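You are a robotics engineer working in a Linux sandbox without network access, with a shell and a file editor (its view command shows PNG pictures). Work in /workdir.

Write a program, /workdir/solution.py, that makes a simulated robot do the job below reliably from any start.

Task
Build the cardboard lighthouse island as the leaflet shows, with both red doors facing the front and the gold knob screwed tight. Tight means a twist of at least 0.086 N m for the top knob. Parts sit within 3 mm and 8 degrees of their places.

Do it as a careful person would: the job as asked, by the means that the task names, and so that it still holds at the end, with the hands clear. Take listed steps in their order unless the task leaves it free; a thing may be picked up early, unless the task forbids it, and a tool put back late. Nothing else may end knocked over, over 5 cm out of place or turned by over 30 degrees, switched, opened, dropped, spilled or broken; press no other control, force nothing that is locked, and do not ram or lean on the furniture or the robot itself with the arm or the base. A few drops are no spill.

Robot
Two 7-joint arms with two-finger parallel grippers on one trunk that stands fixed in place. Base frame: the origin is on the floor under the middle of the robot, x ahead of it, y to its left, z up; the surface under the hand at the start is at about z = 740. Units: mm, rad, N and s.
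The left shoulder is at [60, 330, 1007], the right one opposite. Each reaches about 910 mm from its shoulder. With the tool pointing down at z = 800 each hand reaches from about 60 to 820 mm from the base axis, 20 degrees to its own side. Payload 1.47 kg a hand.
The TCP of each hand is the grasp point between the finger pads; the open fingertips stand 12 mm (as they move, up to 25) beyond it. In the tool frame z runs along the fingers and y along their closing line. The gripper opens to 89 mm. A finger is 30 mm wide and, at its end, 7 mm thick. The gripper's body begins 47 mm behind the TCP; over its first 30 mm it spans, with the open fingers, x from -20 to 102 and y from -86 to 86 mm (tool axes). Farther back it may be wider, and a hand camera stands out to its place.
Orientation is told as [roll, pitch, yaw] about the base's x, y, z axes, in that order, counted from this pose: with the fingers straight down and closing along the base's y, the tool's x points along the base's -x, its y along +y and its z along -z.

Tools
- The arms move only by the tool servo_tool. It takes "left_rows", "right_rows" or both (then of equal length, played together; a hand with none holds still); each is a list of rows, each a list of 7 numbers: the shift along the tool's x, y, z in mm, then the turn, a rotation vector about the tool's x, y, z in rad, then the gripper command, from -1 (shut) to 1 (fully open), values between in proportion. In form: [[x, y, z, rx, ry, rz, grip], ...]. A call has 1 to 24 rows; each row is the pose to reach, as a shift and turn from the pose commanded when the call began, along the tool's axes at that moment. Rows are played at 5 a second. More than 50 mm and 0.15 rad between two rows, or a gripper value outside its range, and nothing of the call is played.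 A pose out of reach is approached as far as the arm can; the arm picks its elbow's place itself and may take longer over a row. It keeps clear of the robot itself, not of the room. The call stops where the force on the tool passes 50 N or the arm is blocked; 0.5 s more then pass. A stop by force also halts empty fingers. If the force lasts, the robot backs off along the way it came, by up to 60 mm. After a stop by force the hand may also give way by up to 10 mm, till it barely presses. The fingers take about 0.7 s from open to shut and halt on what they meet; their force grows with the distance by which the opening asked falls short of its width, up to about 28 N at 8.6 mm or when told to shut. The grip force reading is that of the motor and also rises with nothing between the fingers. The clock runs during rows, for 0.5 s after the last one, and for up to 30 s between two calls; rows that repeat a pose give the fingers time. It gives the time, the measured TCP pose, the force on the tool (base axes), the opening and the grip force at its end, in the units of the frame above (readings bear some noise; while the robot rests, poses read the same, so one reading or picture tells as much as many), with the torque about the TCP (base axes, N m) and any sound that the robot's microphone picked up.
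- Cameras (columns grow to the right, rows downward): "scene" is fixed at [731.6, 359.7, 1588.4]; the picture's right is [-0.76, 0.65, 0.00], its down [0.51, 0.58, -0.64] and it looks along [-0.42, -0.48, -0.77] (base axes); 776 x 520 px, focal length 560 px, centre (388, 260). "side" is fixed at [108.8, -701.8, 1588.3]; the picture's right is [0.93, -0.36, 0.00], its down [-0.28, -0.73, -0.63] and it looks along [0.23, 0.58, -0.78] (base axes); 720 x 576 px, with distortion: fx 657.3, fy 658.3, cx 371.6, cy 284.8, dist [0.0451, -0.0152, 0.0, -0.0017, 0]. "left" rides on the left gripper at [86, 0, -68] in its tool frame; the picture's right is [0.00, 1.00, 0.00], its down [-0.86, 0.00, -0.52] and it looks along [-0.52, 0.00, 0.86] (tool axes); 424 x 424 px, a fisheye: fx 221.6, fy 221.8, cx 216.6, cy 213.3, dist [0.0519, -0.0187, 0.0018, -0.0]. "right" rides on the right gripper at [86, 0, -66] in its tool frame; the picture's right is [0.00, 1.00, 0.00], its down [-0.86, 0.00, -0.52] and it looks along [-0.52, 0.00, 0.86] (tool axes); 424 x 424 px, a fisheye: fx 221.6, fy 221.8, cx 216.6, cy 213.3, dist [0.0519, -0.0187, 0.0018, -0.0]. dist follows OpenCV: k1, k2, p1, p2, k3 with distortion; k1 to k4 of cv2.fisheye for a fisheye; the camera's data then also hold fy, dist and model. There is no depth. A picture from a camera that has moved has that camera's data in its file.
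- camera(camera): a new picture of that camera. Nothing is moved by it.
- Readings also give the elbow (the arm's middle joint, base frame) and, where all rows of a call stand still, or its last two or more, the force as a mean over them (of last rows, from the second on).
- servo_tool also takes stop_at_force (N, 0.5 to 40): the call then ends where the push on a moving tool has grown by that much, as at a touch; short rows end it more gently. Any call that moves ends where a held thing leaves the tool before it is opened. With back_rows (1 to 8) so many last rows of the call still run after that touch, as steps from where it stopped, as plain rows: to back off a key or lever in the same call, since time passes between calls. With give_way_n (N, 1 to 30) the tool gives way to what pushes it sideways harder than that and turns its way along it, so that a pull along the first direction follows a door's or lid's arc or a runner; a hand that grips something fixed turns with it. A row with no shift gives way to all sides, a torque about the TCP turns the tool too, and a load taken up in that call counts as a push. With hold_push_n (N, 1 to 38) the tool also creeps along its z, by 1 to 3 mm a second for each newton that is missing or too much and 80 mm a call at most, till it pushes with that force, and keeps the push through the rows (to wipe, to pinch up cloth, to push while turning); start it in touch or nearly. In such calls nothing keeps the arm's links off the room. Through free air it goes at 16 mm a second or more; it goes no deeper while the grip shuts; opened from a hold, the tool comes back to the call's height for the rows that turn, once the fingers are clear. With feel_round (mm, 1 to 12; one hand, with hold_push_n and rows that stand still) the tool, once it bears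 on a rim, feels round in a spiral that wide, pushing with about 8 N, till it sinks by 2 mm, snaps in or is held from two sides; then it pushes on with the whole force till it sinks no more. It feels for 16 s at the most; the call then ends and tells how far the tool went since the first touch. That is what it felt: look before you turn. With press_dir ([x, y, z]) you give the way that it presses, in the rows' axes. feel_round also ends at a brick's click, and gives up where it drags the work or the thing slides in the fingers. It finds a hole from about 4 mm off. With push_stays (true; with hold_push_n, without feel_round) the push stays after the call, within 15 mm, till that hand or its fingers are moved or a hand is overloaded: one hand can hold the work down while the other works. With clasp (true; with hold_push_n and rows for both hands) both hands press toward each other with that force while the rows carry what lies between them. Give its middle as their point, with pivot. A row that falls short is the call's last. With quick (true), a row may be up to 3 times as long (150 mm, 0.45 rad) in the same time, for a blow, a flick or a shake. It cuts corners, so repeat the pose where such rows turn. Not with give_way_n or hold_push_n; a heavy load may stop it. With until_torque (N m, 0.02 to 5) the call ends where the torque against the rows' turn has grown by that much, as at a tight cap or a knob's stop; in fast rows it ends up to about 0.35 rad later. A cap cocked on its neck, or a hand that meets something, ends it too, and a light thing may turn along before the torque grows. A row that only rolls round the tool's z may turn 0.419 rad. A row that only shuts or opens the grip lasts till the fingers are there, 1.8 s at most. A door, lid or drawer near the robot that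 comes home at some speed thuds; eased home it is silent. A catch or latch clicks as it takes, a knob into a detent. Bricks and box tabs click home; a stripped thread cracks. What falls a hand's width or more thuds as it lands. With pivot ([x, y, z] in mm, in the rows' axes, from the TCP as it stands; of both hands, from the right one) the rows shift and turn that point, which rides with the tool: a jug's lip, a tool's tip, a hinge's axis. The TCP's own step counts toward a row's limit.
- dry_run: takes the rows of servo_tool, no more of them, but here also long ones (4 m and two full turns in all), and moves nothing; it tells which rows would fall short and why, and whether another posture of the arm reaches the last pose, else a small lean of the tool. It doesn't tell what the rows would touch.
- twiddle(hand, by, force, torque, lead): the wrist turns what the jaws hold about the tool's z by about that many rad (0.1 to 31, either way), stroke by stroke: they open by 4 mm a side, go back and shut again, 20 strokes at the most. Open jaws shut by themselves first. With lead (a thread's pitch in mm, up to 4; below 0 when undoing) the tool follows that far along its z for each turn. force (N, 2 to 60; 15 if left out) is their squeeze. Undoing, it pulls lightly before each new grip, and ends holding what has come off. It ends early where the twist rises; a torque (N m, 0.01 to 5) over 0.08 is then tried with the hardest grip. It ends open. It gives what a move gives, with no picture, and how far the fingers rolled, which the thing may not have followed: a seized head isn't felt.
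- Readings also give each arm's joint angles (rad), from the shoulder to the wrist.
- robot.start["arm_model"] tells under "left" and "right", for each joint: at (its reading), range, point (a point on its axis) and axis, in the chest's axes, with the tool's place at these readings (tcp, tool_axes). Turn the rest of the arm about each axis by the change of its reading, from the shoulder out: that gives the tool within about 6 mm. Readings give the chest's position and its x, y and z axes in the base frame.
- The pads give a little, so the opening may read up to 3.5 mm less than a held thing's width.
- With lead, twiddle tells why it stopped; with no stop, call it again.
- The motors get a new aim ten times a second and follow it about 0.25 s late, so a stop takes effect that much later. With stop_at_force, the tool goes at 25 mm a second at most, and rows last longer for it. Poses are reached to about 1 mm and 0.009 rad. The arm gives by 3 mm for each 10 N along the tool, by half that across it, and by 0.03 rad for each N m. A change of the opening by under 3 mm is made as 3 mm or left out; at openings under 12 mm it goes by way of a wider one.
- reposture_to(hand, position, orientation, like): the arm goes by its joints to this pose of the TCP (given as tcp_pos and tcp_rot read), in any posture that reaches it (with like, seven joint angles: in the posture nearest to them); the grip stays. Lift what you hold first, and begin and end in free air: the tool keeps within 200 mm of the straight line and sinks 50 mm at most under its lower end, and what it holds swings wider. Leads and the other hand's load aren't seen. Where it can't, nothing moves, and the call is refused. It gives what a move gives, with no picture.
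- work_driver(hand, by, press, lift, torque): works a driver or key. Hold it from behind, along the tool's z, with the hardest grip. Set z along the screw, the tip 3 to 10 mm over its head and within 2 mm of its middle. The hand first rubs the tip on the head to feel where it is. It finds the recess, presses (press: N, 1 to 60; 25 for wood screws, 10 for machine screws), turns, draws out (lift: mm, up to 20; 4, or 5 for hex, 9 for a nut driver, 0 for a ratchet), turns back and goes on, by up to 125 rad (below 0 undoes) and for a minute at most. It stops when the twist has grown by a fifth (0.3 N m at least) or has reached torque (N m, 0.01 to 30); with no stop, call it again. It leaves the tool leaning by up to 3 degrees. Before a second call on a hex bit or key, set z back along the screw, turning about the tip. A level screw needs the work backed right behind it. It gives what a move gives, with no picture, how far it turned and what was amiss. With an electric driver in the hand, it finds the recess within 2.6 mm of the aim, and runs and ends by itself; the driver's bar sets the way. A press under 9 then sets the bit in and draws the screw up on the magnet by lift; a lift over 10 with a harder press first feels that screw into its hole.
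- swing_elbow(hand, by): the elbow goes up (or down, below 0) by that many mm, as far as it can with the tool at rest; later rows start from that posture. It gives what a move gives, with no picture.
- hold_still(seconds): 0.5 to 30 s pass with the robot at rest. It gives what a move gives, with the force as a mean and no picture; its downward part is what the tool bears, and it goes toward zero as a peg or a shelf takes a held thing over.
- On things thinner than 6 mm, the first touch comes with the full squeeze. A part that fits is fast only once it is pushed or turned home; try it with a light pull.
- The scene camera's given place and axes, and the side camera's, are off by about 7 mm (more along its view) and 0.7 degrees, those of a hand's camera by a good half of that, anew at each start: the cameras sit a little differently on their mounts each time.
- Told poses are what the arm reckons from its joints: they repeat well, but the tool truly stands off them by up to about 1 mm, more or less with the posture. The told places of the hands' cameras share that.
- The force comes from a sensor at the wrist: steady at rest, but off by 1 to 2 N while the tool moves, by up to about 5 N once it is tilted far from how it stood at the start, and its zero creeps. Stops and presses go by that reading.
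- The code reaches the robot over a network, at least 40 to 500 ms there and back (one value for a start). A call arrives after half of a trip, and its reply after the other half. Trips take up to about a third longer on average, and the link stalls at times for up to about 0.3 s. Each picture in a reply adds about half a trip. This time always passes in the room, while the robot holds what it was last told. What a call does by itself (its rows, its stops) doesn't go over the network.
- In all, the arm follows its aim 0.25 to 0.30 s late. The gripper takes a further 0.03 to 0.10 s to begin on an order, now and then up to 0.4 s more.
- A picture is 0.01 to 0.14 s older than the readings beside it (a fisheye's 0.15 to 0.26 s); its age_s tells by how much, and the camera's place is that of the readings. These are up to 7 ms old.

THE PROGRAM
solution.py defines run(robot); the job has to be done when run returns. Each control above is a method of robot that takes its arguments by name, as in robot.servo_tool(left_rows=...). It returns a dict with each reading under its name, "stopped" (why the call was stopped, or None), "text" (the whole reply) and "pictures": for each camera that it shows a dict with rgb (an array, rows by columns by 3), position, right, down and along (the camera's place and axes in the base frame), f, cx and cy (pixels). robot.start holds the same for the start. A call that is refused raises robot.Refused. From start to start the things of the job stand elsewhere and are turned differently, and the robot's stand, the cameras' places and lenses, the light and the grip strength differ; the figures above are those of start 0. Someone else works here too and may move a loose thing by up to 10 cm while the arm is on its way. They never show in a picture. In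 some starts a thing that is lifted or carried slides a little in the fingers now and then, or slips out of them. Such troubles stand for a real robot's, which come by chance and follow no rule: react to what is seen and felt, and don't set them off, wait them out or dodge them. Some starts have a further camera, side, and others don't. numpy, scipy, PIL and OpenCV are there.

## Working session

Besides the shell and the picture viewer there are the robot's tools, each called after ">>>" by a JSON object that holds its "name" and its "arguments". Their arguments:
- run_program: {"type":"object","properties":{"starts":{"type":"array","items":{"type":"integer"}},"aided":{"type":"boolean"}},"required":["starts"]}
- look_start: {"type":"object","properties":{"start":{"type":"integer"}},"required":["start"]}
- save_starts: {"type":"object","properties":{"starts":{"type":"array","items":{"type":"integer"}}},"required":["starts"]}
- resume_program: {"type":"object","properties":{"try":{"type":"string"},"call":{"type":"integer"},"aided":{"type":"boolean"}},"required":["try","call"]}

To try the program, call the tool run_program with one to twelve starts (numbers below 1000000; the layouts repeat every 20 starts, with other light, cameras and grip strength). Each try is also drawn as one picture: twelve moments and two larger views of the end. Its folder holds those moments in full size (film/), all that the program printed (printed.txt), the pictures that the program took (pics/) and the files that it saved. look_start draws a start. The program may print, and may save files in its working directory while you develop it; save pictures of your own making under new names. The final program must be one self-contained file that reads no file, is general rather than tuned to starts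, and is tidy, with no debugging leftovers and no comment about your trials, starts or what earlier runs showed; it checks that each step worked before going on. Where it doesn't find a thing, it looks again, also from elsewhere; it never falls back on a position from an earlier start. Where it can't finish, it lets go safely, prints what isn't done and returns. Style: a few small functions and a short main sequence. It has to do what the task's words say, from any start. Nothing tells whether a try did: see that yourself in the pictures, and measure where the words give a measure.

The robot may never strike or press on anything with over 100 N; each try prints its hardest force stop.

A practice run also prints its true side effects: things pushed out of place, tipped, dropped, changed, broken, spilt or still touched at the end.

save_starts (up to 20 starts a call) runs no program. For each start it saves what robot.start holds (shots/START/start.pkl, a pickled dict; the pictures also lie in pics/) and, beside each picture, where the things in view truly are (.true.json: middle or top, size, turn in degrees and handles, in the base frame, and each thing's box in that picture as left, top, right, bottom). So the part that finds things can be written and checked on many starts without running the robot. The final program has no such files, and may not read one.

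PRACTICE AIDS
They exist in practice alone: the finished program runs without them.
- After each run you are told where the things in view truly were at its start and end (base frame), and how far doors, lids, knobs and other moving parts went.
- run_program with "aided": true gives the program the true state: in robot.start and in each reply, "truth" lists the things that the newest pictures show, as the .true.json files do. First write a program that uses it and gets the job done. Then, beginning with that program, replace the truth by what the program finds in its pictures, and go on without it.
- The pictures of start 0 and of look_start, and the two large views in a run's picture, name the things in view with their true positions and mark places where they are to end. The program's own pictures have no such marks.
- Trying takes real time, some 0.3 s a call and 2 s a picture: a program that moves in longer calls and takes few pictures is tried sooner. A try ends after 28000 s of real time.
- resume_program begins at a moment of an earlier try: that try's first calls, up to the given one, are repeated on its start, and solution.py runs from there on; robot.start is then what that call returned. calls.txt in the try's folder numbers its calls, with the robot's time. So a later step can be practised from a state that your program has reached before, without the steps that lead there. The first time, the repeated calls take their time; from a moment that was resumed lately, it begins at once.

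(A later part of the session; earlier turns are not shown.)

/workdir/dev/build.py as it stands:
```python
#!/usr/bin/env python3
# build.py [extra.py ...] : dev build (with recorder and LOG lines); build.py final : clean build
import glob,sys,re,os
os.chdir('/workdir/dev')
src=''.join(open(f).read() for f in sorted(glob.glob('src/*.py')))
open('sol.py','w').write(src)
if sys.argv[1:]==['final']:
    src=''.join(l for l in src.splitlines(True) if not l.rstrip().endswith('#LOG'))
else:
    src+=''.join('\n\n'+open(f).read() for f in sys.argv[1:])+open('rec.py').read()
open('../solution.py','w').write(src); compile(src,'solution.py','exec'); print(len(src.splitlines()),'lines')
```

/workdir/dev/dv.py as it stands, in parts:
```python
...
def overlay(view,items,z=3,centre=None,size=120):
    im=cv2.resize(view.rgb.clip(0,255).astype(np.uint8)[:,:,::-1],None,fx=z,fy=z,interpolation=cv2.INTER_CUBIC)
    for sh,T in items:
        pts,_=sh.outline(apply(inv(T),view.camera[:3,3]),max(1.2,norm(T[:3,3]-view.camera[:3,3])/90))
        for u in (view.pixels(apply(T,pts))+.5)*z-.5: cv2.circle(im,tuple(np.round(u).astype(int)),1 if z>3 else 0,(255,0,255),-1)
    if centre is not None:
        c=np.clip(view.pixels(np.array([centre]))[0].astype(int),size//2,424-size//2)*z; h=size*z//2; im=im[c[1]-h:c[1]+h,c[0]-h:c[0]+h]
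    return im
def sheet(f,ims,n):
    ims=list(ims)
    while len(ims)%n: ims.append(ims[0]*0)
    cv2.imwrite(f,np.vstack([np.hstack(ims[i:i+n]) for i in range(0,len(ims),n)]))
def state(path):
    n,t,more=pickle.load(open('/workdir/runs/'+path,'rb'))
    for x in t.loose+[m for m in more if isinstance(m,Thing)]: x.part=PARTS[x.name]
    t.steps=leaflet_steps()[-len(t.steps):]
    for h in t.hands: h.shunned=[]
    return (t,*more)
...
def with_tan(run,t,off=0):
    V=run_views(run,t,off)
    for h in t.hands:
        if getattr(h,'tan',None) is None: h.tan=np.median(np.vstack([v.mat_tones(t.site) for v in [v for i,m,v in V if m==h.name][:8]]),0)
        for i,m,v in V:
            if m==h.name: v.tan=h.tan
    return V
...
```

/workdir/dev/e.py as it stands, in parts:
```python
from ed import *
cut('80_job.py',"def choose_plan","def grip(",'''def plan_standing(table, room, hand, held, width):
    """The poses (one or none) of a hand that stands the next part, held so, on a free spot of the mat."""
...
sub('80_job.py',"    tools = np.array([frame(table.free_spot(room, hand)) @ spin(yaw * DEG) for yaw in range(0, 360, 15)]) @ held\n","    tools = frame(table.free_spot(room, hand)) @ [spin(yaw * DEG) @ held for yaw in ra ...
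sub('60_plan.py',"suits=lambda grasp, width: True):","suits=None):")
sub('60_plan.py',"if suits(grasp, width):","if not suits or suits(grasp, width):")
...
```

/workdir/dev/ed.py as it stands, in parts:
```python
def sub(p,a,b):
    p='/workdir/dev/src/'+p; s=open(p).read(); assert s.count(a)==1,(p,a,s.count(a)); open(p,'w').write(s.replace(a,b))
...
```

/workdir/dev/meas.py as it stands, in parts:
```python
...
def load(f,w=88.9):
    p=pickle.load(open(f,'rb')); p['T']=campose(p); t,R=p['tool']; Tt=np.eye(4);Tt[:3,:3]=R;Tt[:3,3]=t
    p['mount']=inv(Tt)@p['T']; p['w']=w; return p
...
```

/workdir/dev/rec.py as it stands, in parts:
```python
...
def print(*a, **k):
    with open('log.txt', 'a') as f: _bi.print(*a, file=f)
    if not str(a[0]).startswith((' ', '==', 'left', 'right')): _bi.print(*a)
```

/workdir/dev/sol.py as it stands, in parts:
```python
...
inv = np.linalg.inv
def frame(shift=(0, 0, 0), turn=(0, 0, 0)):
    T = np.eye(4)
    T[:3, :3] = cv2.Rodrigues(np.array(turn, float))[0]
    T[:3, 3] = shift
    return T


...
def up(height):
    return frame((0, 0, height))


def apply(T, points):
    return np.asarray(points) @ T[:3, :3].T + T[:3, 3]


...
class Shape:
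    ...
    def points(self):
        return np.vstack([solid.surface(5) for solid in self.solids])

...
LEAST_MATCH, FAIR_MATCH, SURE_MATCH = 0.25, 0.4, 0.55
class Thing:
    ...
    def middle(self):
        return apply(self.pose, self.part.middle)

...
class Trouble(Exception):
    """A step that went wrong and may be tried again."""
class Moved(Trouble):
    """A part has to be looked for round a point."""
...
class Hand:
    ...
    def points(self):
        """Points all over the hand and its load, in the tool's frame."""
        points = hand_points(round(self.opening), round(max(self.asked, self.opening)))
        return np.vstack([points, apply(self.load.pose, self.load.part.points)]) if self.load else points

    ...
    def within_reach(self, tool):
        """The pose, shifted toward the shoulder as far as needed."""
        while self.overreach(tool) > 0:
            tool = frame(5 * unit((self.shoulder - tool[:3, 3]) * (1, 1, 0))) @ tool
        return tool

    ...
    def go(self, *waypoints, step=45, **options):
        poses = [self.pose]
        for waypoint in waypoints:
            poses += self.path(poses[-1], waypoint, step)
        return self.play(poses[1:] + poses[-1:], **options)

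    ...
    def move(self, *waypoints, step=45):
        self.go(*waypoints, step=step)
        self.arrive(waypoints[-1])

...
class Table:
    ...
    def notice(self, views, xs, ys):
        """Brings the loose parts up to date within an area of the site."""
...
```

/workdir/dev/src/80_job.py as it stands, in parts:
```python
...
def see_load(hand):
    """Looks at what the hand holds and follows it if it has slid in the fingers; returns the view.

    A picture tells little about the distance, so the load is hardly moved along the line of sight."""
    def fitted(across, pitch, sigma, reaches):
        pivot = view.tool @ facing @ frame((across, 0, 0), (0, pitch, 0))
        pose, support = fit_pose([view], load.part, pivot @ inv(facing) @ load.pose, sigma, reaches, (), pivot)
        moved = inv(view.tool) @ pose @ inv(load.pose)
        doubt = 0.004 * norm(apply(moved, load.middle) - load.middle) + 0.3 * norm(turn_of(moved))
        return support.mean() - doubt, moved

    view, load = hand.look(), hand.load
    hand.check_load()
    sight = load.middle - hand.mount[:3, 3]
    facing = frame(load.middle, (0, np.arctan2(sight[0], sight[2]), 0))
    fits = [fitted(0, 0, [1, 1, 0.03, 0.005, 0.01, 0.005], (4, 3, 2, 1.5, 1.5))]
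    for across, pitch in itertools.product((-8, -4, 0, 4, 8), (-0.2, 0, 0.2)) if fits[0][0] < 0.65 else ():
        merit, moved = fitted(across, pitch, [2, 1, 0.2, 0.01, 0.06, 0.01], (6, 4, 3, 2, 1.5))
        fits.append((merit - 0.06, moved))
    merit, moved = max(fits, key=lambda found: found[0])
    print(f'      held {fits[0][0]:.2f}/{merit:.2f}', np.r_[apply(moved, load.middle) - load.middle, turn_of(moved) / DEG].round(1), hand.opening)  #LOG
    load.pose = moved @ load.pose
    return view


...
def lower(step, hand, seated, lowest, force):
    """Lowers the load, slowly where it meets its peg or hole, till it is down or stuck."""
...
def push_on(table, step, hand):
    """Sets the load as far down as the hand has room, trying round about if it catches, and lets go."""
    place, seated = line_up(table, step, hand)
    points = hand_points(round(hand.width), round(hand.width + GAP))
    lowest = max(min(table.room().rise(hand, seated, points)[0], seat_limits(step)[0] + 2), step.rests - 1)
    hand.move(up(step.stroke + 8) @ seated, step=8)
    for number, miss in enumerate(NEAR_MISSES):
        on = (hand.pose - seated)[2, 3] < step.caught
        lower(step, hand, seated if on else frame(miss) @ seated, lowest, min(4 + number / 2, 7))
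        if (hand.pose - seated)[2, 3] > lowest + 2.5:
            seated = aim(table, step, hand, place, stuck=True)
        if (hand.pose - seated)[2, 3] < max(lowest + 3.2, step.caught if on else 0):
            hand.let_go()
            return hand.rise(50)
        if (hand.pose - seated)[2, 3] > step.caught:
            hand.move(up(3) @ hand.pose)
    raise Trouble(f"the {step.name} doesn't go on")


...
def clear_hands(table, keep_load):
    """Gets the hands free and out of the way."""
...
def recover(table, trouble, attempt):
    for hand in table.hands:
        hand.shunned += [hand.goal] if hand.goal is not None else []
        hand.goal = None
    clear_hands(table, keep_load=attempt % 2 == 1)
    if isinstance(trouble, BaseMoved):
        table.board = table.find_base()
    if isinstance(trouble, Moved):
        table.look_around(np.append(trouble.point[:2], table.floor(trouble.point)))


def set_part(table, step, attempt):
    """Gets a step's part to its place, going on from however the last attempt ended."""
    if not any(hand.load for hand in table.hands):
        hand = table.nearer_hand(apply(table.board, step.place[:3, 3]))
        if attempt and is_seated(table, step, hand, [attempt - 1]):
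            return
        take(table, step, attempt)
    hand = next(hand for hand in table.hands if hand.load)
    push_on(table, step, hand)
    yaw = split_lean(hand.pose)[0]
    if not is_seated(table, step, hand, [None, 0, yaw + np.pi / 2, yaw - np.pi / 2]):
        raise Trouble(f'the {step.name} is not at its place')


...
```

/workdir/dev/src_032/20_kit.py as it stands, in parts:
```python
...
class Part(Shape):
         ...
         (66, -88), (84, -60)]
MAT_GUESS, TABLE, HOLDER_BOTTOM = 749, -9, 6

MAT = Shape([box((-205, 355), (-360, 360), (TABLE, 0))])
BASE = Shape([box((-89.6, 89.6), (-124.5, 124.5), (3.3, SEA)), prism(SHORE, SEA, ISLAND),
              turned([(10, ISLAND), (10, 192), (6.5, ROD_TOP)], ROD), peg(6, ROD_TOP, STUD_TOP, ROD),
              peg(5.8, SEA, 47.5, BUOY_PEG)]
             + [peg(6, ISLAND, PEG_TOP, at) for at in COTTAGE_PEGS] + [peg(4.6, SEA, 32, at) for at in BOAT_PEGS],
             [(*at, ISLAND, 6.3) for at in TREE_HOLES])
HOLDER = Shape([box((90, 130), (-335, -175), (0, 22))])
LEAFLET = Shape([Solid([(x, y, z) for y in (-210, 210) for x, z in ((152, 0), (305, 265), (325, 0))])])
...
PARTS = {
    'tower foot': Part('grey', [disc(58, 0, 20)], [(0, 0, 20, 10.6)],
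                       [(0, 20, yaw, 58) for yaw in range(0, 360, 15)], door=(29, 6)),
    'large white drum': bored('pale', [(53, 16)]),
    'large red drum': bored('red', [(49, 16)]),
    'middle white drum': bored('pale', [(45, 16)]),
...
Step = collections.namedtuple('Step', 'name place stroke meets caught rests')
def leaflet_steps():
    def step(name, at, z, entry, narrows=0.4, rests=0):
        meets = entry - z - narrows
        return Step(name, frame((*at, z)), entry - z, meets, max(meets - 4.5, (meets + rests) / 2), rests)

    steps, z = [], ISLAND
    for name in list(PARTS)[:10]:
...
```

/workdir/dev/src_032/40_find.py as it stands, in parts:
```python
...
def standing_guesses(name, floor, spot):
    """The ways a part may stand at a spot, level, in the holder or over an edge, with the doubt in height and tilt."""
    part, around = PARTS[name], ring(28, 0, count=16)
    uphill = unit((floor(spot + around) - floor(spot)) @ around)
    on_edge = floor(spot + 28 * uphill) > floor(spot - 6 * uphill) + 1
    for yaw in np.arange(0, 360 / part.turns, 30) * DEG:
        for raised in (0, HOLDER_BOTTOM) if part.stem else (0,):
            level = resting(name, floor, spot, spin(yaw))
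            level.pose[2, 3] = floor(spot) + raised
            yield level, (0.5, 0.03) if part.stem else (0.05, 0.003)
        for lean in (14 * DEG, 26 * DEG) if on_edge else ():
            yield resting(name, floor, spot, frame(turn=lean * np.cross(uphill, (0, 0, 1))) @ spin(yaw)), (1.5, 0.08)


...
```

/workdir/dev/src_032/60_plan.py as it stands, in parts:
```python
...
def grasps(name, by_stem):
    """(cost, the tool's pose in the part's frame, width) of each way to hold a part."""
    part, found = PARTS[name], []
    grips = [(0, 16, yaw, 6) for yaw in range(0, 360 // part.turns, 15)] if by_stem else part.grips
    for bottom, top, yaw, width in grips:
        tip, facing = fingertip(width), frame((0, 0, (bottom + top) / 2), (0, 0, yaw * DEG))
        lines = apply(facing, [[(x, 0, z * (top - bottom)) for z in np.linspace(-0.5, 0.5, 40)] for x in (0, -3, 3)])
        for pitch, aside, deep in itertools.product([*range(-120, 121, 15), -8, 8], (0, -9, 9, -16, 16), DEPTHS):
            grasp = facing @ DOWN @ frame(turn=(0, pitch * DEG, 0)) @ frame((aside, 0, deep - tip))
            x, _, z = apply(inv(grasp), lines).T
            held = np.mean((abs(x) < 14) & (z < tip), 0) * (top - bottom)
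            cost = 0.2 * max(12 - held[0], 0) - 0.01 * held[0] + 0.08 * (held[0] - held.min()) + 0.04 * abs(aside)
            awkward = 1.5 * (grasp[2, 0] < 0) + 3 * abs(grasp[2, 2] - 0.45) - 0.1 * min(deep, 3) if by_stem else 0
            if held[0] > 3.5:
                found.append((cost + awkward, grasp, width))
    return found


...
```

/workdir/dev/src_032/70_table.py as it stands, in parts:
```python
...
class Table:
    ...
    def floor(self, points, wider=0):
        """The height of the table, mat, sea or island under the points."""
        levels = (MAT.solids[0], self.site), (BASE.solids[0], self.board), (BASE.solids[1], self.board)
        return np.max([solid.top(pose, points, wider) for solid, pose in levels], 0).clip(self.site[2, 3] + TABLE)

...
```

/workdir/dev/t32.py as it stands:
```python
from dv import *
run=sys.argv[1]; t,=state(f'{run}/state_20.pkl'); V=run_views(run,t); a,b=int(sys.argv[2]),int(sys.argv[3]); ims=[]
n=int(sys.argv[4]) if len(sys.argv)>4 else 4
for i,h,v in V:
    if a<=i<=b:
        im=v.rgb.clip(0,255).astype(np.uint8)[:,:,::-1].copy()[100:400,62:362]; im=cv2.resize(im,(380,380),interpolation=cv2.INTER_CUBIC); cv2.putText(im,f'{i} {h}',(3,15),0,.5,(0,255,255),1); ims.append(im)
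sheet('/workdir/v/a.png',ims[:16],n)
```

View /workdir/v/a.png

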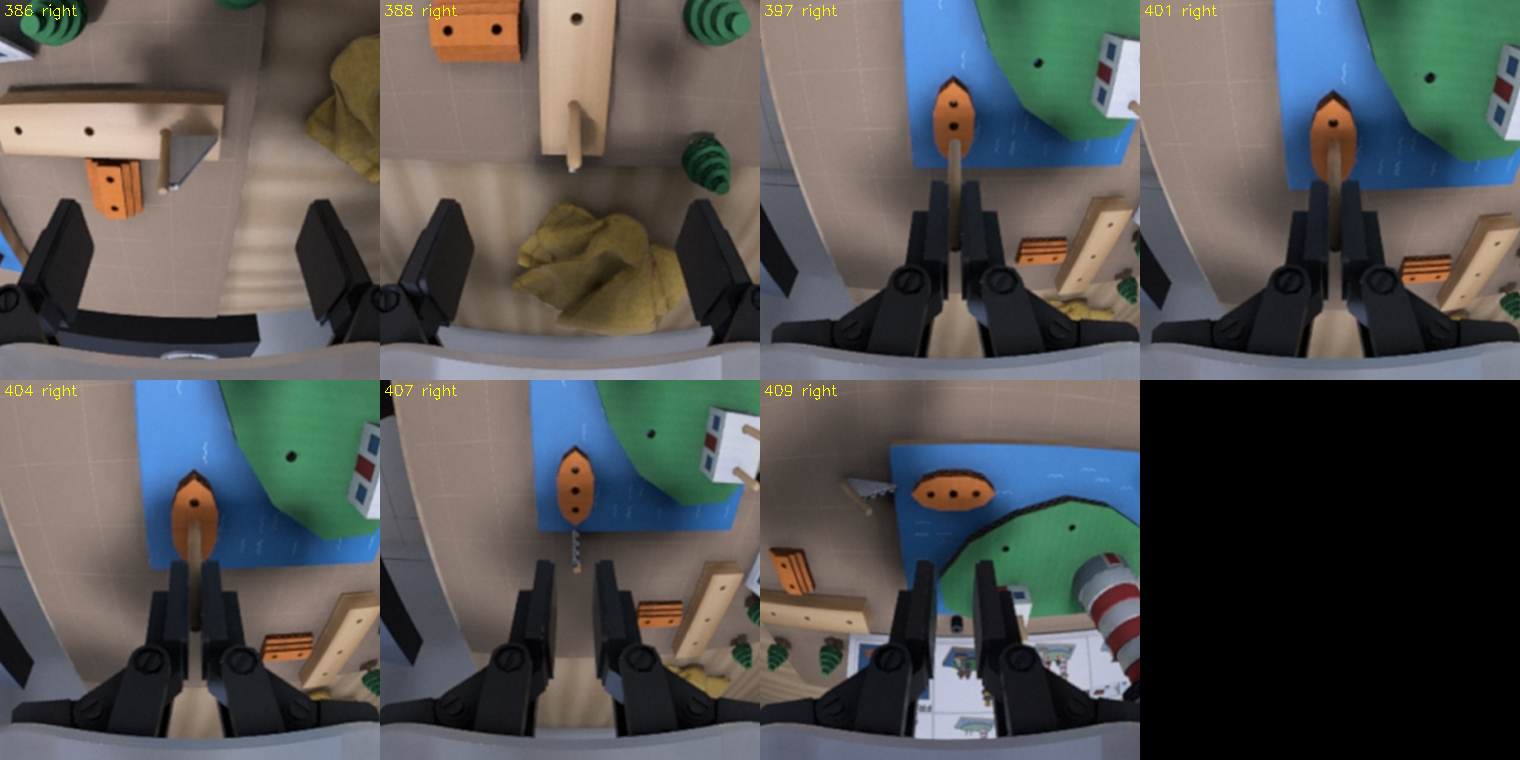

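```bash
cd /workdir/runs; for d in 02[7-9]_* 03*; do [ -f $d/log.txt ] || continue; echo "$d $(sed -n '/== sail/,/== cottage roof/p' $d/log.txt | grep 'plan ' | head -1 | cut -c1-150)"; done | grep plan; grep -h "held" 02[7-9]_*/log.txt 03*/log.txt | awk '{split($2,a,"/"); printf "%.1f\n", a[2]}' | sort | uniq -c
```

```text
027_start61    plan None right cost -0.1 match 0.47 lean 3 wound 86 [ 0.  0. 79.] [ 724.9 -423.6  798.7] tilt 3
027_start67    plan None right cost -0.1 match 0.52 lean 2 wound 89 [ 0.  0. 79.] [ 624.7 -373.1  798.8] tilt 2
027_start69    plan None right cost -0.1 match 0.46 lean 3 wound 81 [ 0.  0. 79.] [ 574.1 -473.5  797.2] tilt 3
027_start71    plan None right cost -0.1 match 0.47 lean 3 wound 99 [ 0.  0. 79.] [ 574.9 -273.7  798.8] tilt 3
027_start77    plan None right cost -0.1 match 0.42 lean 3 wound 96 [ 0.  0. 79.] [ 623.9 -324.3  799.1] tilt 3
028_start80    plan None right cost -0.1 match 0.49 lean 2 wound 80 [ 0.  0. 79.] [ 524.6 -424.   798.6] tilt 2
028_start81    plan None right cost -0.1 match 0.49 lean 3 wound 85 [ 0.  0. 79.] [ 725.1 -423.9  799. ] tilt 3
028_start86    plan None right cost -0.1 match 0.50 lean 3 wound 89 [ 0.  0. 79.] [ 725.4 -374.5  798.4] tilt 3
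028_start93    plan None right cost -0.1 match 0.49 lean 2 wound 84 [ 0.  0. 79.] [ 574.2 -423.4  798.4] tilt 2
028_start95    plan None right cost -0.1 match 0.53 lean 2 wound 95 [ 0.  0. 79.] [ 674.2 -324.3  799.2] tilt 2
028_start97    plan None right cost -0.1 match 0.46 lean 3 wound 93 [ 0.  0. 79.] [ 625.  -324.   799.3] tilt 3
028_start99    plan None right cost -0.1 match 0.50 lean 3 wound 95 [ 0.  0. 79.] [ 623.8 -325.1  799.2] tilt 3
029_start63    plan None right cost -0.1 match 0.53 lean 3 wound 85 [ 0.  0. 79.] [ 575.9 -374.2  799.9] tilt 3
029_start64    plan None right cost -0.1 match 0.48 lean 3 wound 93 [ 0.  0. 79.] [ 625.6 -324.7  799.3] tilt 3
029_start67    plan None right cost -0.1 match 0.52 lean 2 wound 88 [ 0.  0. 79.] [ 625.  -373.2  799.1] tilt 2
029_start68    plan None right cost -0.1 match 0.49 lean 2 wound 95 [ 0.  0. 79.] [ 574.8 -323.7  799.4] tilt 2
029_start71    plan None right cost -0.1 match 0.46 lean 4 wound 102 [ 0.  0. 79.] [ 574.2 -274.1  799.3] tilt 4
029_start77    plan None right cost -0.1 match 0.44 lean 3 wound 94 [ 0.  0. 79.] [ 624.1 -323.9  800.1] tilt 3
029_start97    plan None right cost -0.1 match 0.48 lean 3 wound 95 [ 0.  0. 79.] [ 624.9 -324.2  799.5] tilt 3
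029_start98    plan None right cost -0.1 match 0.45 lean 4 wound 83 [ 0.  0. 79.] [ 675.8 -423.6  799.8] tilt 4
030_start98    plan None right cost -0.1 match 0.44 lean 3 wound 83 [ 0.  0. 79.] [ 676.  -424.   799.8] tilt 3
031_start97    plan None right cost -0.1 match 0.49 lean 3 wound 92 [ 0.  0. 79.] [ 625.4 -324.   799.8] tilt 3
032_start100    plan None right cost -0.1 match 0.45 lean 3 wound 84 [ 0.  0. 79.] [ 523.6 -424.2  796.6] tilt 3
032_start101    plan None right cost -0.1 match 0.44 lean 3 wound 84 [ 0.  0. 79.] [ 724.4 -425.5  799.4] tilt 3
032_start102    plan None right cost -0.1 match 0.45 lean 3 wound 96 [ 0.  0. 79.] [ 624.  -324.3  798.5] tilt 3
032_start103    plan None right cost -0.1 match 0.48 lean 3 wound 91 [ 0.  0. 79.] [ 574.5 -374.7  798. ] tilt 3
032_start104    plan None right cost -0.1 match 0.43 lean 3 wound 96 [ 0.  0. 79.] [ 624.5 -323.6  798.2] tilt 3
032_start105    plan None right cost -0.1 match 0.41 lean 3 wound 81 [ 0.  0. 79.] [ 525.4 -424.2  799.8] tilt 3
032_start106    plan None right cost -0.1 match 0.44 lean 3 wound 90 [ 0.  0. 79.] [ 724.8 -374.4  797.7] tilt 3
032_start107    plan None right cost -0.1 match 0.45 lean 3 wound 90 [ 0.  0. 79.] [ 625.1 -373.2  798. ] tilt 3
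     12 0.0
      1 0.1
     21 0.2
     28 0.3
     54 0.4
    106 0.5
    151 0.6
    250 0.7
    240 0.8
      4 0.9
```

```bash
cd /workdir/dev; python3 - <<'E'
from ed import *
sub('20_kit.py',"""        meets = entry - z - narrows
        return Step(name, frame((*at, z)), entry - z, meets, max(meets - 4.5, (meets + rests) / 2), rests)
""","""        meets = entry - z - narrows
        caught = 4 if PARTS[name].stem else max(meets - 4.5, (meets + rests) / 2)
        return Step(name, frame((*at, z)), entry - z, meets, caught, rests)
""")
sub('80_job.py',"""    load.pose = moved @ load.pose
    return view
""","""    if merit < LEAST_MATCH:
        raise Trouble(f'the {load.name} lies wrongly in the fingers')
    load.pose = moved @ load.pose
    return view
""")
sub('80_job.py',"""        on = (hand.pose - seated)[2, 3] < step.caught
        lower(step, hand, seated if on else frame(miss) @ seated, lowest, min(4 + number / 2, 7))
""","""        on, force = (hand.pose - seated)[2, 3] < step.caught, min(4 + number / 2, 7)
        lower(step, hand, seated if on else frame(miss) @ seated, lowest, force)
""")
sub('80_job.py',"""            hand.move(up(3) @ hand.pose)
""","""            hand.go(up(force + 1) @ hand.pose)
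""")
sub('80_job.py',"""        hand.goal = None
    clear_hands(""","""        hand.goal = None
        if hand.load:
            hand.go(hand.within_reach(up(30) @ hand.pose), step=8)
    clear_hands(""")
sub('80_job.py',"""        raise Trouble(f'the {step.name} is not at its place')""","""        raise Moved(f'the {step.name} is not at its place', apply(table.board, step.place[:3, 3]))""")
sub('60_plan.py',"""            if held[0] > 3.5:
                found.append((cost + awkward, grasp, width))
""","""            hides_axis = grasp[:2, 0] @ part.middle[:2] > 1 and not by_stem
            if held[0] > 3.5:
                found.append((cost + awkward + 1.5 * hides_axis, grasp, width))
""")
E
grep -n "floor" src/*.py | cut -c1-170; cat t23.py; cat t14.py | head -40
```

```text
src/40_find.py:81:def resting(name, floor, spot, turn):
src/40_find.py:82:    """A part that is turned so and rests at a spot; floor gives the heights under points."""
src/40_find.py:86:    return Thing(name, up(np.max(floor(corners) - corners[:, 2])) @ pose)
src/40_find.py:89:def standing_guesses(name, floor, spot):
src/40_find.py:92:    uphill = unit((floor(spot + around) - floor(spot)) @ around)
src/40_find.py:93:    on_edge = floor(spot + 28 * uphill) > floor(spot - 6 * uphill) + 1
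src/40_find.py:96:            level = resting(name, floor, spot, spin(yaw))
src/40_find.py:97:            level.pose[2, 3] = floor(spot) + raised
src/40_find.py:100:            yield resting(name, floor, spot, frame(turn=lean * np.cross(uphill, (0, 0, 1))) @ spin(yaw)), (1.5, 0.08)
src/40_find.py:103:def fallen_guesses(name, floor, spot):
src/40_find.py:109:            yield resting(name, floor, spot, turn), (3, 0.12)
src/40_find.py:112:def is_steady(thing, floor):
src/40_find.py:113:    """Whether a thing neither floats nor sinks in, and has its middle over where it touches the floor."""
src/40_find.py:115:    gaps = points[:, 2] - floor(points, -2)
src/40_find.py:120:def best_fit(views, screens, floor, guesses, count):
src/40_find.py:132:            thing.evidence *= 0.8 if is_steady(thing, floor) else 0.4
src/40_find.py:136:def identify(views, screens, floor, spot, names, lost):
src/40_find.py:139:    best = functools.partial(best_fit, views, screens, floor)
src/40_find.py:141:        fits += best(standing_guesses(name, floor, spot), 3)
src/40_find.py:143:        for rough in best(fallen_guesses(name, floor, spot), 3) if name in names else ():
src/40_find.py:144:            fits += [rough] + best(fallen_guesses(name, floor, rough.middle), max(48 // PARTS[name].turns, 12))
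src/40_find.py:145:            fits += best(standing_guesses(name, floor, rough.middle), 3)
src/70_table.py:33:    def floor(self, points, wider=0):
src/70_table.py:57:        floor = self.site[2, 3] + 40
src/70_table.py:58:        heights = [pose[2, 3] + max(room.rise(hand, pose, points)[-1] + 10, floor - apply(pose, points)[:, 2].min(), 0)
src/70_table.py:145:            plane[..., 2] = self.floor(plane) + height
src/70_table.py:149:                    yield from identify(views, self.screens, self.floor, spot, names, lost)
src/80_job.py:387:        table.look_around(np.append(trouble.point[:2], table.floor(trouble.point)))
# survey regression (s) and close-view re-identification (c)
from dv import *
import sol,multiprocessing as mp
sol.print=lambda *a,**k:None
cv2.setNumThreads(1)
def fresh(t):
    if not hasattr(t,'holder'): t.holder=t.site
    return t
def surv(run):
    t,=state(f'{run}/state_20.pkl'); fresh(t); V=[v for i,m,v in with_tan(run,t) if i<=calls(run)[20]]; t.loose=[]; t0=time.time()
    t.notice(V,(-300,300),(-500,500)); T=truth(int(run.split('start')[1])); o=[]
    for x in t.loose:
        d=min([norm((x.middle-u['centre'])[:2]) for u in T if u['name']==x.name] or [0])
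        if x.tilted or x.match<.45 or d>3.5: o.append(f'{x.name}:{x.match:.2f}/t{tilt_of(x.pose)/DEG:.0f}/d{d:.0f}')
    return f"{run} lacking {t.lacking(t.loose)} {' '.join(o)} [{time.time()-t0:.0f}s]"
def close(run):
    C=calls(run); t,=state(f'{run}/state_20.pkl'); V=with_tan(run,t); o=[]; n=0; t0=time.time()
    R=[r for r in records(run) if not isinstance(r[2],str)]
    for k,c in C.items():
        t,=state(f'{run}/state_{k}.pkl'); fresh(t); name=t.steps[0].name; same=[x for x in t.loose if x.name==name]
        vs=[(i,v) for i,m,v in V if i>c]
        if not same or not vs: continue
        i,v=vs[0]; views=[v]+([vs[1][1]] if len(vs)>1 and vs[1][0]<=i+4 and same[0].part.stem else [])
        th=min(same,key=lambda x:norm(x.middle-v.tool[:3,3])); ref=refit(th,views,t.screens,[2,2,.3,.01,.01,.05],(4,3,2,1.5))
        if ref.match<.35: continue
        t.loose.remove(th); t.notice(views,*np.add.outer(apply(inv(t.site),th.middle)[:2],(-90,90))); n+=1
        got=[x for x in t.loose if x.name==name and norm(x.middle-ref.middle)<25]
        if not got: o.append(f'{name}@{i}:none({ref.match:.2f})'); continue
        x=got[0]; a=np.degrees(np.arccos(min(abs(x.pose[:3,2]@ref.pose[:3,2]) if x.part.plain else x.pose[:3,2]@ref.pose[:3,2],1)))
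        if norm(x.middle-ref.middle)>2.5 or a>7: o.append(f'{name}@{i}:{x.match:.2f}({ref.match:.2f})/t{a:.0f}/d{norm(x.middle-ref.middle):.0f}')
    return f"{run} {n} {' '.join(o)} [{time.time()-t0:.0f}s]"
if __name__=='__main__':
    with mp.Pool(2,maxtasksperchild=1) as p:
        for l in p.imap(surv if sys.argv[1]=='s' else close,sys.argv[2:]): print(l,flush=True)
from dv import *
import sol,os
sol.print=lambda *a,**k:None
ims=[]
files=sorted(glob.glob('/tmp/drops/*.pkl')); sel=sys.argv[2:]
for f in files:
    if sel and not any(s in f for s in sel): continue
    t,name,p,pics=pickle.load(open(f,'rb'))
    for x in t.loose: x.part=PARTS[x.name]
    old=list(t.loose); V=[View(*a) for i,a in pics]; t0=time.time()
    t.notice(V[:3],*np.add.outer(apply(inv(t.site),p)[:2],(-170,170)))
    new=[x for x in t.loose if all(norm(x.middle-o.middle)>5 or x.name!=o.name for o in old)]
    print(f[11:-4],name,'|',[(x.name,float(round(x.match,2)),x.middle.round().tolist(),round(tilt_of(x.pose)/DEG)) for x in new],round(time.time()-t0),flush=True)
    x=[x for x in new if x.name==name]
    if x:
        x=max(x,key=lambda x:x.match); v=min([v for v in V[:6] if v.sees(x.middle[None],t.screens)[0]] or V,key=lambda v:norm(v.camera[:3,3]-x.middle))
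        im=overlay(v,[(x.part,x.pose)],z=2,centre=x.middle,size=110); cv2.putText(im,f'{f[20:-4]} {x.match:.2f} {tilt_of(x.pose)/DEG:.0f}',(3,15),0,.5,(0,255,255),1); ims.append(im)
sheet(f'/workdir/v/{sys.argv[1]}.png',ims,8)
```

```bash
cd /workdir/dev; cp -r src src_033a; python3 build.py; nproc; export OMP_NUM_THREADS=1; R=$(cd ../runs; ls -d 028_* 029_* 032_* | tr '\n' ' '); (time timeout 560 python3 t23.py s $R) 2>&1 | cut -c1-220
```

```text
1827 lines
2
028_start80 lacking []  [106s]
028_start81 lacking [] small red drum:0.77/t24/d1 [95s]
028_start86 lacking []  [103s]
028_start93 lacking [] cottage roof:0.48/t14/d1 fir tree:0.53/t115/d3 [122s]
028_start95 lacking [] fir tree:0.57/t72/d2 small red drum:0.77/t29/d2 [97s]
028_start97 lacking [] cottage roof:0.66/t19/d0 [143s]
028_start98 lacking [] small red drum:0.81/t21/d1 [107s]
028_start99 lacking [] lantern drum:0.70/t29/d2 [109s]
029_start63 lacking [] fir tree:0.61/t115/d3 [122s]

real	9m20.018s
user	16m30.413s
sys	0m2.936s
```

```bash
cd /workdir/dev; python3 - <<'E'
from ed import *
sub('70_table.py','''        """The height of the table, mat, sea or island under the points."""
        levels = (MAT.solids[0], self.site), (BASE.solids[0], self.board), (BASE.solids[1], self.board)
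''','''        """The height of the table, mat, holder, sea or island under the points."""
        levels = [(solid, self.site) for solid in MAT.solids + HOLDER.solids]
        levels += [(solid, self.board) for solid in BASE.solids[:2]]
''')
sub('40_find.py',"for raised in (0, HOLDER_BOTTOM) if part.stem else (0,):","for raised in (0, HOLDER_BOTTOM, HOLDER_BOTTOM - HOLDER_TOP) if part.stem else (0,):")
sub('20_kit.py',"MAT_GUESS, TABLE, HOLDER_BOTTOM = 749, -9, 6","MAT_GUESS, TABLE, HOLDER_BOTTOM, HOLDER_TOP = 749, -9, 6, 22")
sub('20_kit.py',"(-335, -175), (0, 22))","(-335, -175), (0, HOLDER_TOP))")
E
python3 build.py; export OMP_NUM_THREADS=1; R=$(cd ../runs; ls -d 028_* 029_* 032_* | tr '\n' ' '); nohup python3 t23.py s $R > /tmp/s033.txt 2>&1 &
sleep 5; cd /workdir/runs; sed -n '/== cottage roof/,/== fir/p' 032_start103/log.txt | grep -v "board\|again" | cut -c1-160 | head -70
```

```text
1828 lines
== cottage roof 426 1064
   plan None right cost 1.4 match 0.67 lean 0 wound 195 [ 0. -0. 27.] [ 660.8 -400.2  755.7] tilt 0
      grip 42 41.1 15.6 [1.1, 0.0, -0.5]
Trouble with the cottage roof: the cottage roof slipped out.
      new cottage roof 0.47 [ 580.36 -234.37  778.98] 102
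      seated 0.00 [-0.23 -0.06 -2.47] [ 0.2   0.88 -1.67]
      new cottage roof 0.29 [ 579.68 -233.24  779.85] 101
   plan None right cost 9.4 match 0.29 lean 41 wound 169 [-6.  0. 26.] [ 579.7 -233.2  779.9] tilt 101
Trouble with the cottage roof: the fingers met something beside the cottage roof.
      seated 0.00 [ 0.87  0.38 -1.49] [-1.21  2.21  0.88]
      new cottage roof 0.43 [ 578.93 -239.18  767.99] 30
Trouble with the cottage roof: the cottage roof is no longer where it was.
      new cottage roof 0.27 [ 581.48 -240.75  769.23] 25
      seated 0.00 [-3.11  0.76 -2.3 ] [-0.07  0.88  0.49]
      new cottage roof 0.36 [ 586.74 -236.84  775.81] 68
Trouble with the cottage roof: the cottage roof is no longer where it was.
      new cottage roof 0.50 [ 582.73 -239.1   776.97] 164
      seated 0.00 [-1.4  2.8 -3. ] [-1.74 -1.36  0.82]
      new cottage roof 0.26 [ 582.53 -239.6   777.26] 162
   plan hand_over right cost 3.8 match 0.26 lean 54 wound 153 [-2.  0. 11.] [ 582.5 -239.6  777.3] tilt 162
      grip 54 55.3 16.7 [1.0, -0.1, 2.9]
      held 0.30/0.43 [ 0.6 -0.   0.9  2.1  0.9 -1.1] 55.3
      offered 0.20 [-2.9   2.68  1.07] [60, 63] 289 220
      grip 42 42.0 17.5 [1.5, 0.5, 0.4]
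      held 0.16/0.16 [ 0.7  0.5  0.6 -0.1 -0.   0.2] 42.0
      push left 32.2 lowest -1.0 meets 27.6 [ 0.02 -0.34] [1.7, -2.0, 3.7]
      held 0.16/0.16 [ 0.1  0.4  0.1 -0.2 -0.2  0.3] 41.7
      stuck at 32.4 > 27.6 meets 27.6 [0.33 4.3 ]
      push left 27.5 lowest -1.0 meets 27.6 [0.14 4.85] [-0.2, 1.0, 3.9]
      held 0.17/0.17 [ 0.9 -0.8  0.9 -0.1  0.4  0.4] 42.0
      stuck at 26.4 > 27.6 meets 27.6 [1.21 2.09]
      push left 28.1 lowest -1.0 meets 27.6 [0.43 1.75] [-1.8, 4.6, 4.4]
      held 0.14/0.14 [ 0.  -0.3  0.  -0.3  0.8  0.6] 42.0
      stuck at 27.9 > 27.6 meets 27.6 [1.8 2.3]
      push left 28.0 lowest -1.0 meets 27.6 [0.78 0.58] [-0.9, 6.6, 5.8]
      held 0.18/0.18 [ 0.1  0.3  0.1 -0.1  0.3  0.5] 41.7
      stuck at 28.1 > 27.6 meets 27.6 [0.95 2.7 ]
      push left 27.4 lowest -1.0 meets 27.6 [1.02 0.13] [1.6, 5.7, 5.3]
      held 0.19/0.19 [ 0.  -0.1  0.  -0.1 -0.2  0.3] 41.7
      stuck at 27.3 > 27.6 meets 27.6 [0.75 2.33]
      push left 27.6 lowest -1.0 meets 27.6 [1.04 1.19] [-0.6, 2.8, 5.3]
      held 0.18/0.18 [-0.1 -0.2 -0.1 -0.  -0.   0.1] 42.3
      stuck at 27.7 > 27.6 meets 27.6 [0.95 2.39]
      push left 27.7 lowest -1.0 meets 27.6 [1.07 3.26] [-1.4, 3.1, 6.6]
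      held 0.19/0.19 [ 0.  -0.2  0.  -0.1 -0.   0.2] 42.3
      stuck at 27.6 > 27.6 meets 27.6 [1.52 2.42]
      push left 27.4 lowest -1.0 meets 27.6 [-0.54  1.87] [-2.8, 6.1, 6.4]
      held 0.20/0.20 [-0.   0.2 -0.   0.  -0.1  0.1] 42.0
      stuck at 27.8 > 27.6 meets 27.6 [1.46 2.68]
      push left 27.1 lowest -1.0 meets 27.6 [-0.04  0.72] [-2.5, 7.5, 6.2]
      held 0.19/0.19 [ 0.  -0.2  0.  -0.  -0.1  0.1] 42.0
      stuck at 27.1 > 27.6 meets 27.6 [1.7  2.15]
      push left 27.6 lowest -1.0 meets 27.6 [ 1.65 -0.17] [-1.6, 7.1, 6.9]
      held 0.20/0.20 [-0.   0.2 -0.   0.   0.5  0.1] 41.7
      stuck at 27.4 > 27.6 meets 27.6 [1.14 1.96]
      push left 27.9 lowest -1.0 meets 27.6 [ 2.31 -0.19] [-1.4, 3.5, 6.9]
      held 0.19/0.19 [ 0.  -0.2  0.  -0.   0.4  0.1] 42.3
      stuck at 27.9 > 27.6 meets 27.6 [1.45 2.18]
      push left 28.0 lowest -1.0 meets 27.6 [3.53 2.04] [-1.3, 3.4, 6.7]
      held 0.20/0.20 [-0.  -0.1 -0.   0.1 -0.1  0.1] 42.3
      stuck at 27.9 > 27.6 meets 27.6 [1.49 2.57]
      push left 27.4 lowest -1.0 meets 27.6 [3.31 4.01] [-1.1, 3.2, 6.7]
      held 0.18/0.18 [ 0.  -0.2  0.  -0.  -0.1  0.1] 42.3
      stuck at 27.7 > 27.6 meets 27.6 [1.75 2.64]
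      push left 27.7 lowest -1.0 meets 27.6 [1.82 3.53] [-0.7, 0.4, 6.8]
      held 0.20/0.20 [-0.1 -0.  -0.1  0.  -0.2  0. ] 42.3
      stuck at 27.6 > 27.6 meets 27.6 [1.6  2.72]
      push left 27.5 lowest -1.0 meets 27.6 [0.11 3.99] [-1.8, 2.6, 6.6]
      held 0.21/0.21 [-0.  -0.1 -0.   0.  -0.1  0.1] 42.3
      stuck at 27.6 > 27.6 meets 27.6 [1.79 2.79]
```

```bash
cd /workdir/dev; cat t33.py; tail -25 dv.py; python3 t32.py 032_start103 427 520
```

```text
from dv import *
import sol
run='032_start105'; t,=state(f'{run}/state_4.pkl'); V=with_tan(run,t); p=apply(t.board@t.steps[0].place,(15,8,25))
print([(i,h,round(norm(v.camera[:3,3]-p))) for i,h,v in V if 505<i<640])
t.loose=[x for x in t.loose if x.name!='fir tree']
ims=[]
sp=sol.spots
def spy2(*a):
    for c,s in sp(*a): print("  spot",c,s); yield c,s
sol.spots=spy2
for ids in eval(sys.argv[1]):
    vs=[v for i,m,v in V if i in ids]
    bf=sol.best_fit
    def spy(views,screens,floor,guesses,count):
        g=list(guesses); r=bf(views,screens,floor,g,count)
        for x in r:
            if x.name=='fir tree': print('  ',len(views),len(g),g[0][0].middle,'->',f'{x.match:.2f} {x.evidence:.1f}',x.middle,round(tilt_of(x.pose)/DEG),is_steady(x,floor), t.clashes(x,[]), round(colour_match(views,x.part,x.pose),2))
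        return r
    t.loose=[x for x in t.loose if x.name!='fir tree']
    sol.best_fit=spy; t.notice(vs,*np.add.outer(apply(inv(t.site),p)[:2],(-90,90))); sol.best_fit=bf
    for v in vs[:4]:
        ims.append(overlay(v,[(x.part,x.pose) for x in t.loose if x.name=='fir tree'],3,p,120))
        w=View({**v.lens,'rgb':v.rgb*0.6+v.colours['fir'][...,None]*np.array([120,0,0])},v.tool,inv(v.tool)@v.camera,OPEN); ims.append(overlay(w,[],3,p,120))
sheet('/workdir/v/a.png',ims,4)
    return out
def with_tan(run,t,off=0):
    V=run_views(run,t,off)
    for h in t.hands:
        if getattr(h,'tan',None) is None: h.tan=np.median(np.vstack([v.mat_tones(t.site) for v in [v for i,m,v in V if m==h.name][:8]]),0)
        for i,m,v in V:
            if m==h.name: v.tan=h.tan
    return V
def calls(run): return {int(l.split()[0]):int(l.split()[1]) for l in open(f'/workdir/runs/{run}/states.txt')}
def last_state(run):
    c=calls(run); k=min(c); t,=state(f'{run}/state_{k}.pkl'); return t,c[k]
def drop_calls(run):
    R=[r for r in records(run) if not isinstance(r[2],str)]; last={}; out=[]
    for i,(k,kw,rep) in enumerate(R):
        if k=='servo_tool':
            h='left' if 'left_rows' in kw else 'right'; rows=kw[h+'_rows']
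            if (len(rows)>2 and rows[-1][-1]>last.get(h,9)+0.19 and rows[-1][-1]<last.get(h,9)+0.21 and R[i-1][2].get(h+'_gripper_force',0)>5) or 'left the tool' in rep['text']: out.append(i)
            last[h]=rows[-1][-1]
    return out
def at_step(run,k,keep):
    t,=state(f'{run}/state_20.pkl'); A=leaflet_steps()
    for s in A[:k]: t.model=t.model.joined(PARTS[s.name],s.place)
    t.steps=A[k:]; names=[s.name for s in t.steps]; t.loose=[x for x in t.loose if x.name in names and (x.name!=A[k].name or keep(x))]
    for h in t.hands: h.goal=None
    return t,[x for x in t.loose if x.name==A[k].name][0]
```

View /workdir/v/a.png

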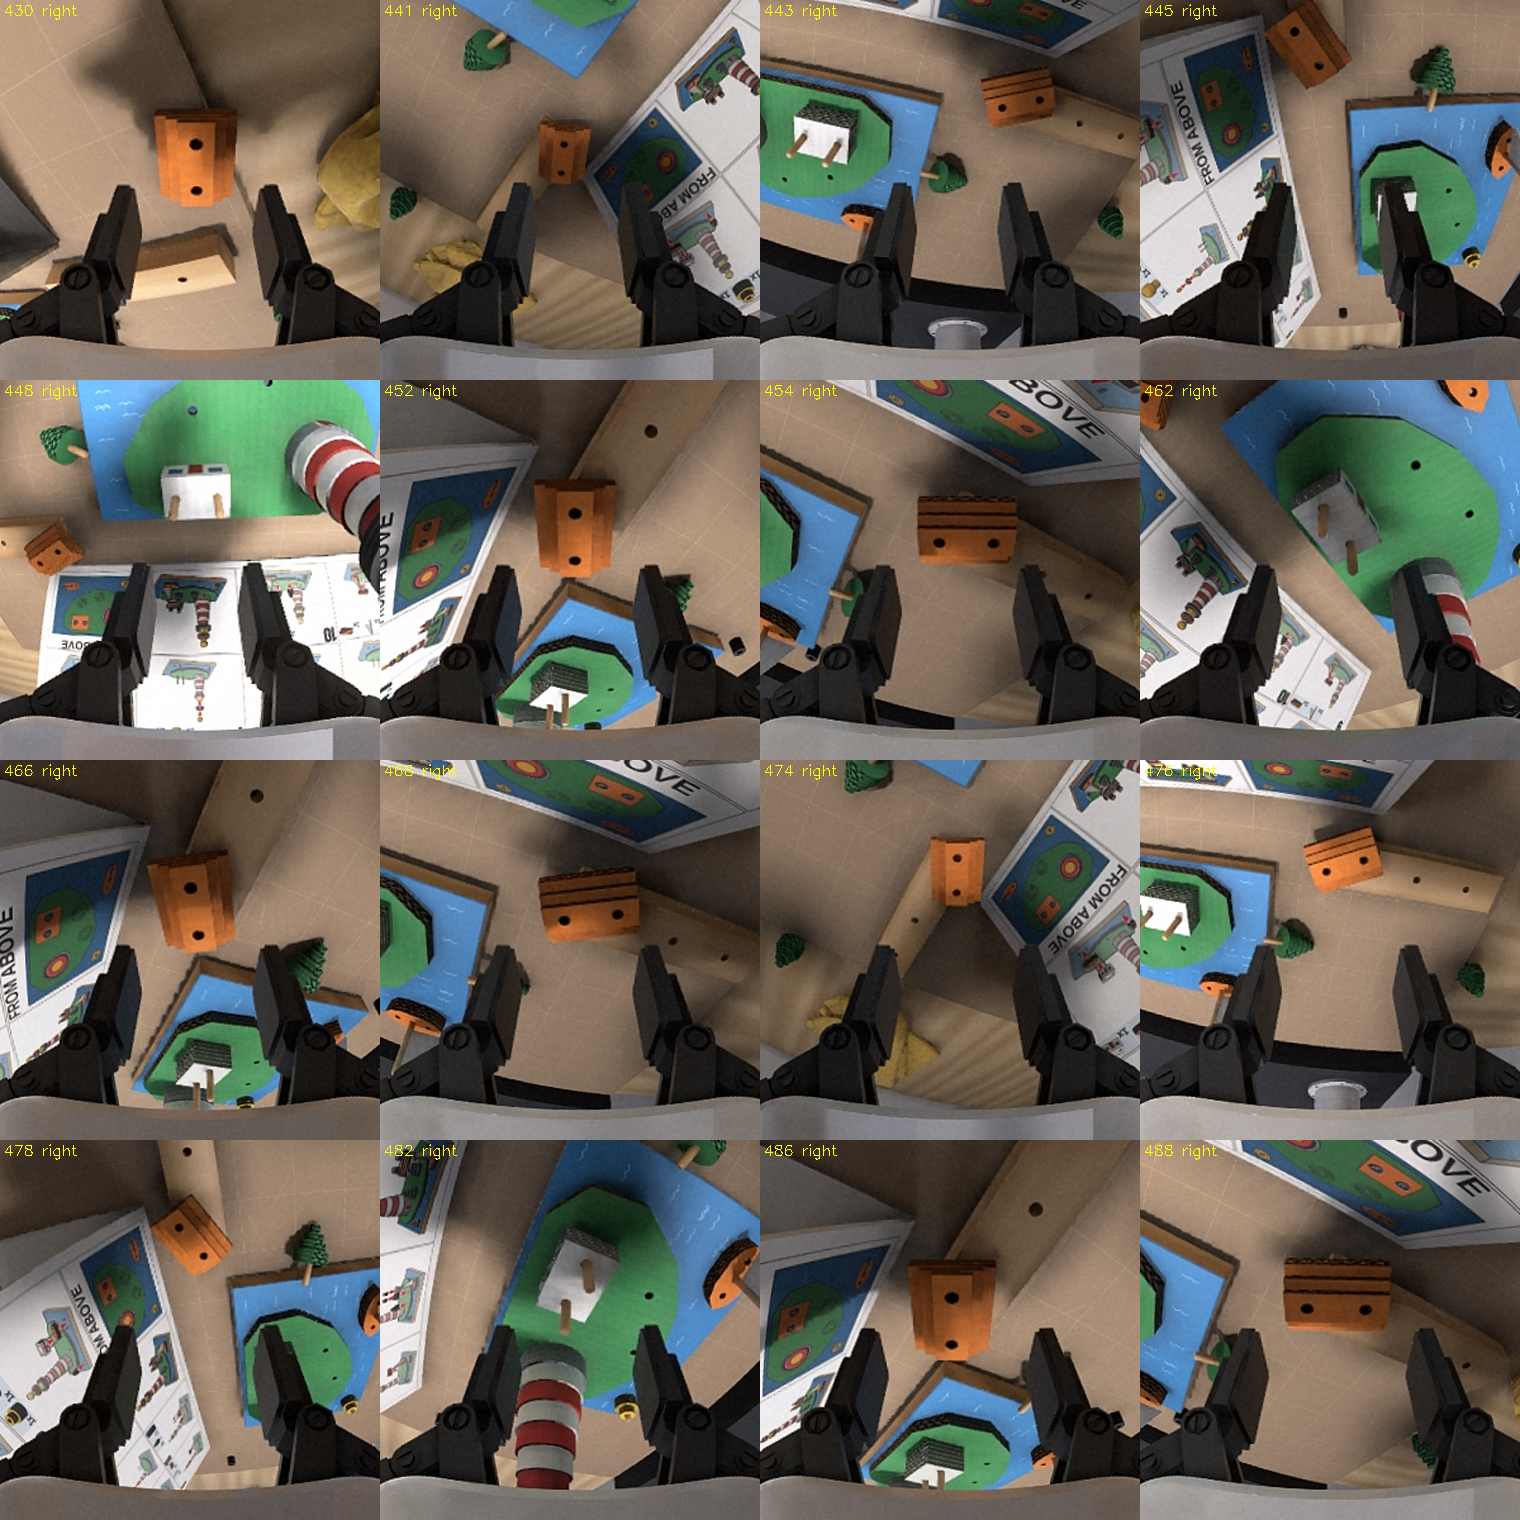

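```bash
cd /workdir/dev; cat > t34.py <<'E'
# replay notice() on recorded views: t34.py RUN state name x y "[[ids],[ids]]"
from dv import *
import sol
run,k,name=sys.argv[1:4]; t,=state(f'{run}/state_{k}.pkl'); V=with_tan(run,t); p=np.array([float(sys.argv[4]),float(sys.argv[5]),770])
t.loose=[x for x in t.loose if x.name!=name]; ims=[]
for ids in eval(sys.argv[6]):
    vs=[v for i,m,v in V if i in ids]; r=170 if len(ids)>2 else 90; print(ids); t0=time.time()
    t.notice(vs,*np.add.outer(apply(inv(t.site),p)[:2],(-r,r)))
    for v in vs[:2]: ims.append(overlay(v,[(x.part,x.pose) for x in t.loose if x.name==name],3,p,120))
sheet('/workdir/v/a.png',ims,4)
E
OMP_NUM_THREADS=1 python3 t34.py 032_start103 5 'cottage roof' 580 -236 "[[441,443,445],[452,454],[466,468],[474,476,478]]"; cat /tmp/s033.txt
```

```text
[441, 443, 445]
      again fir tree 0.74>0.61 [-0.15 -0.07  0.6 ]
      new cottage roof 0.60 [ 583.34 -239.48  777.83] 0
[452, 454]
      again cottage roof 0.60>0.42 [-0.82  0.34  0.04]
[466, 468]
      again cottage roof 0.42>0.43 [0.47 0.28 0.05]
[474, 476, 478]
      again cottage roof 0.43>0.62 [ 0.27 -0.31  0.02]
      again fir tree 0.61>0.63 [-0.32  0.1  -0.47]
```

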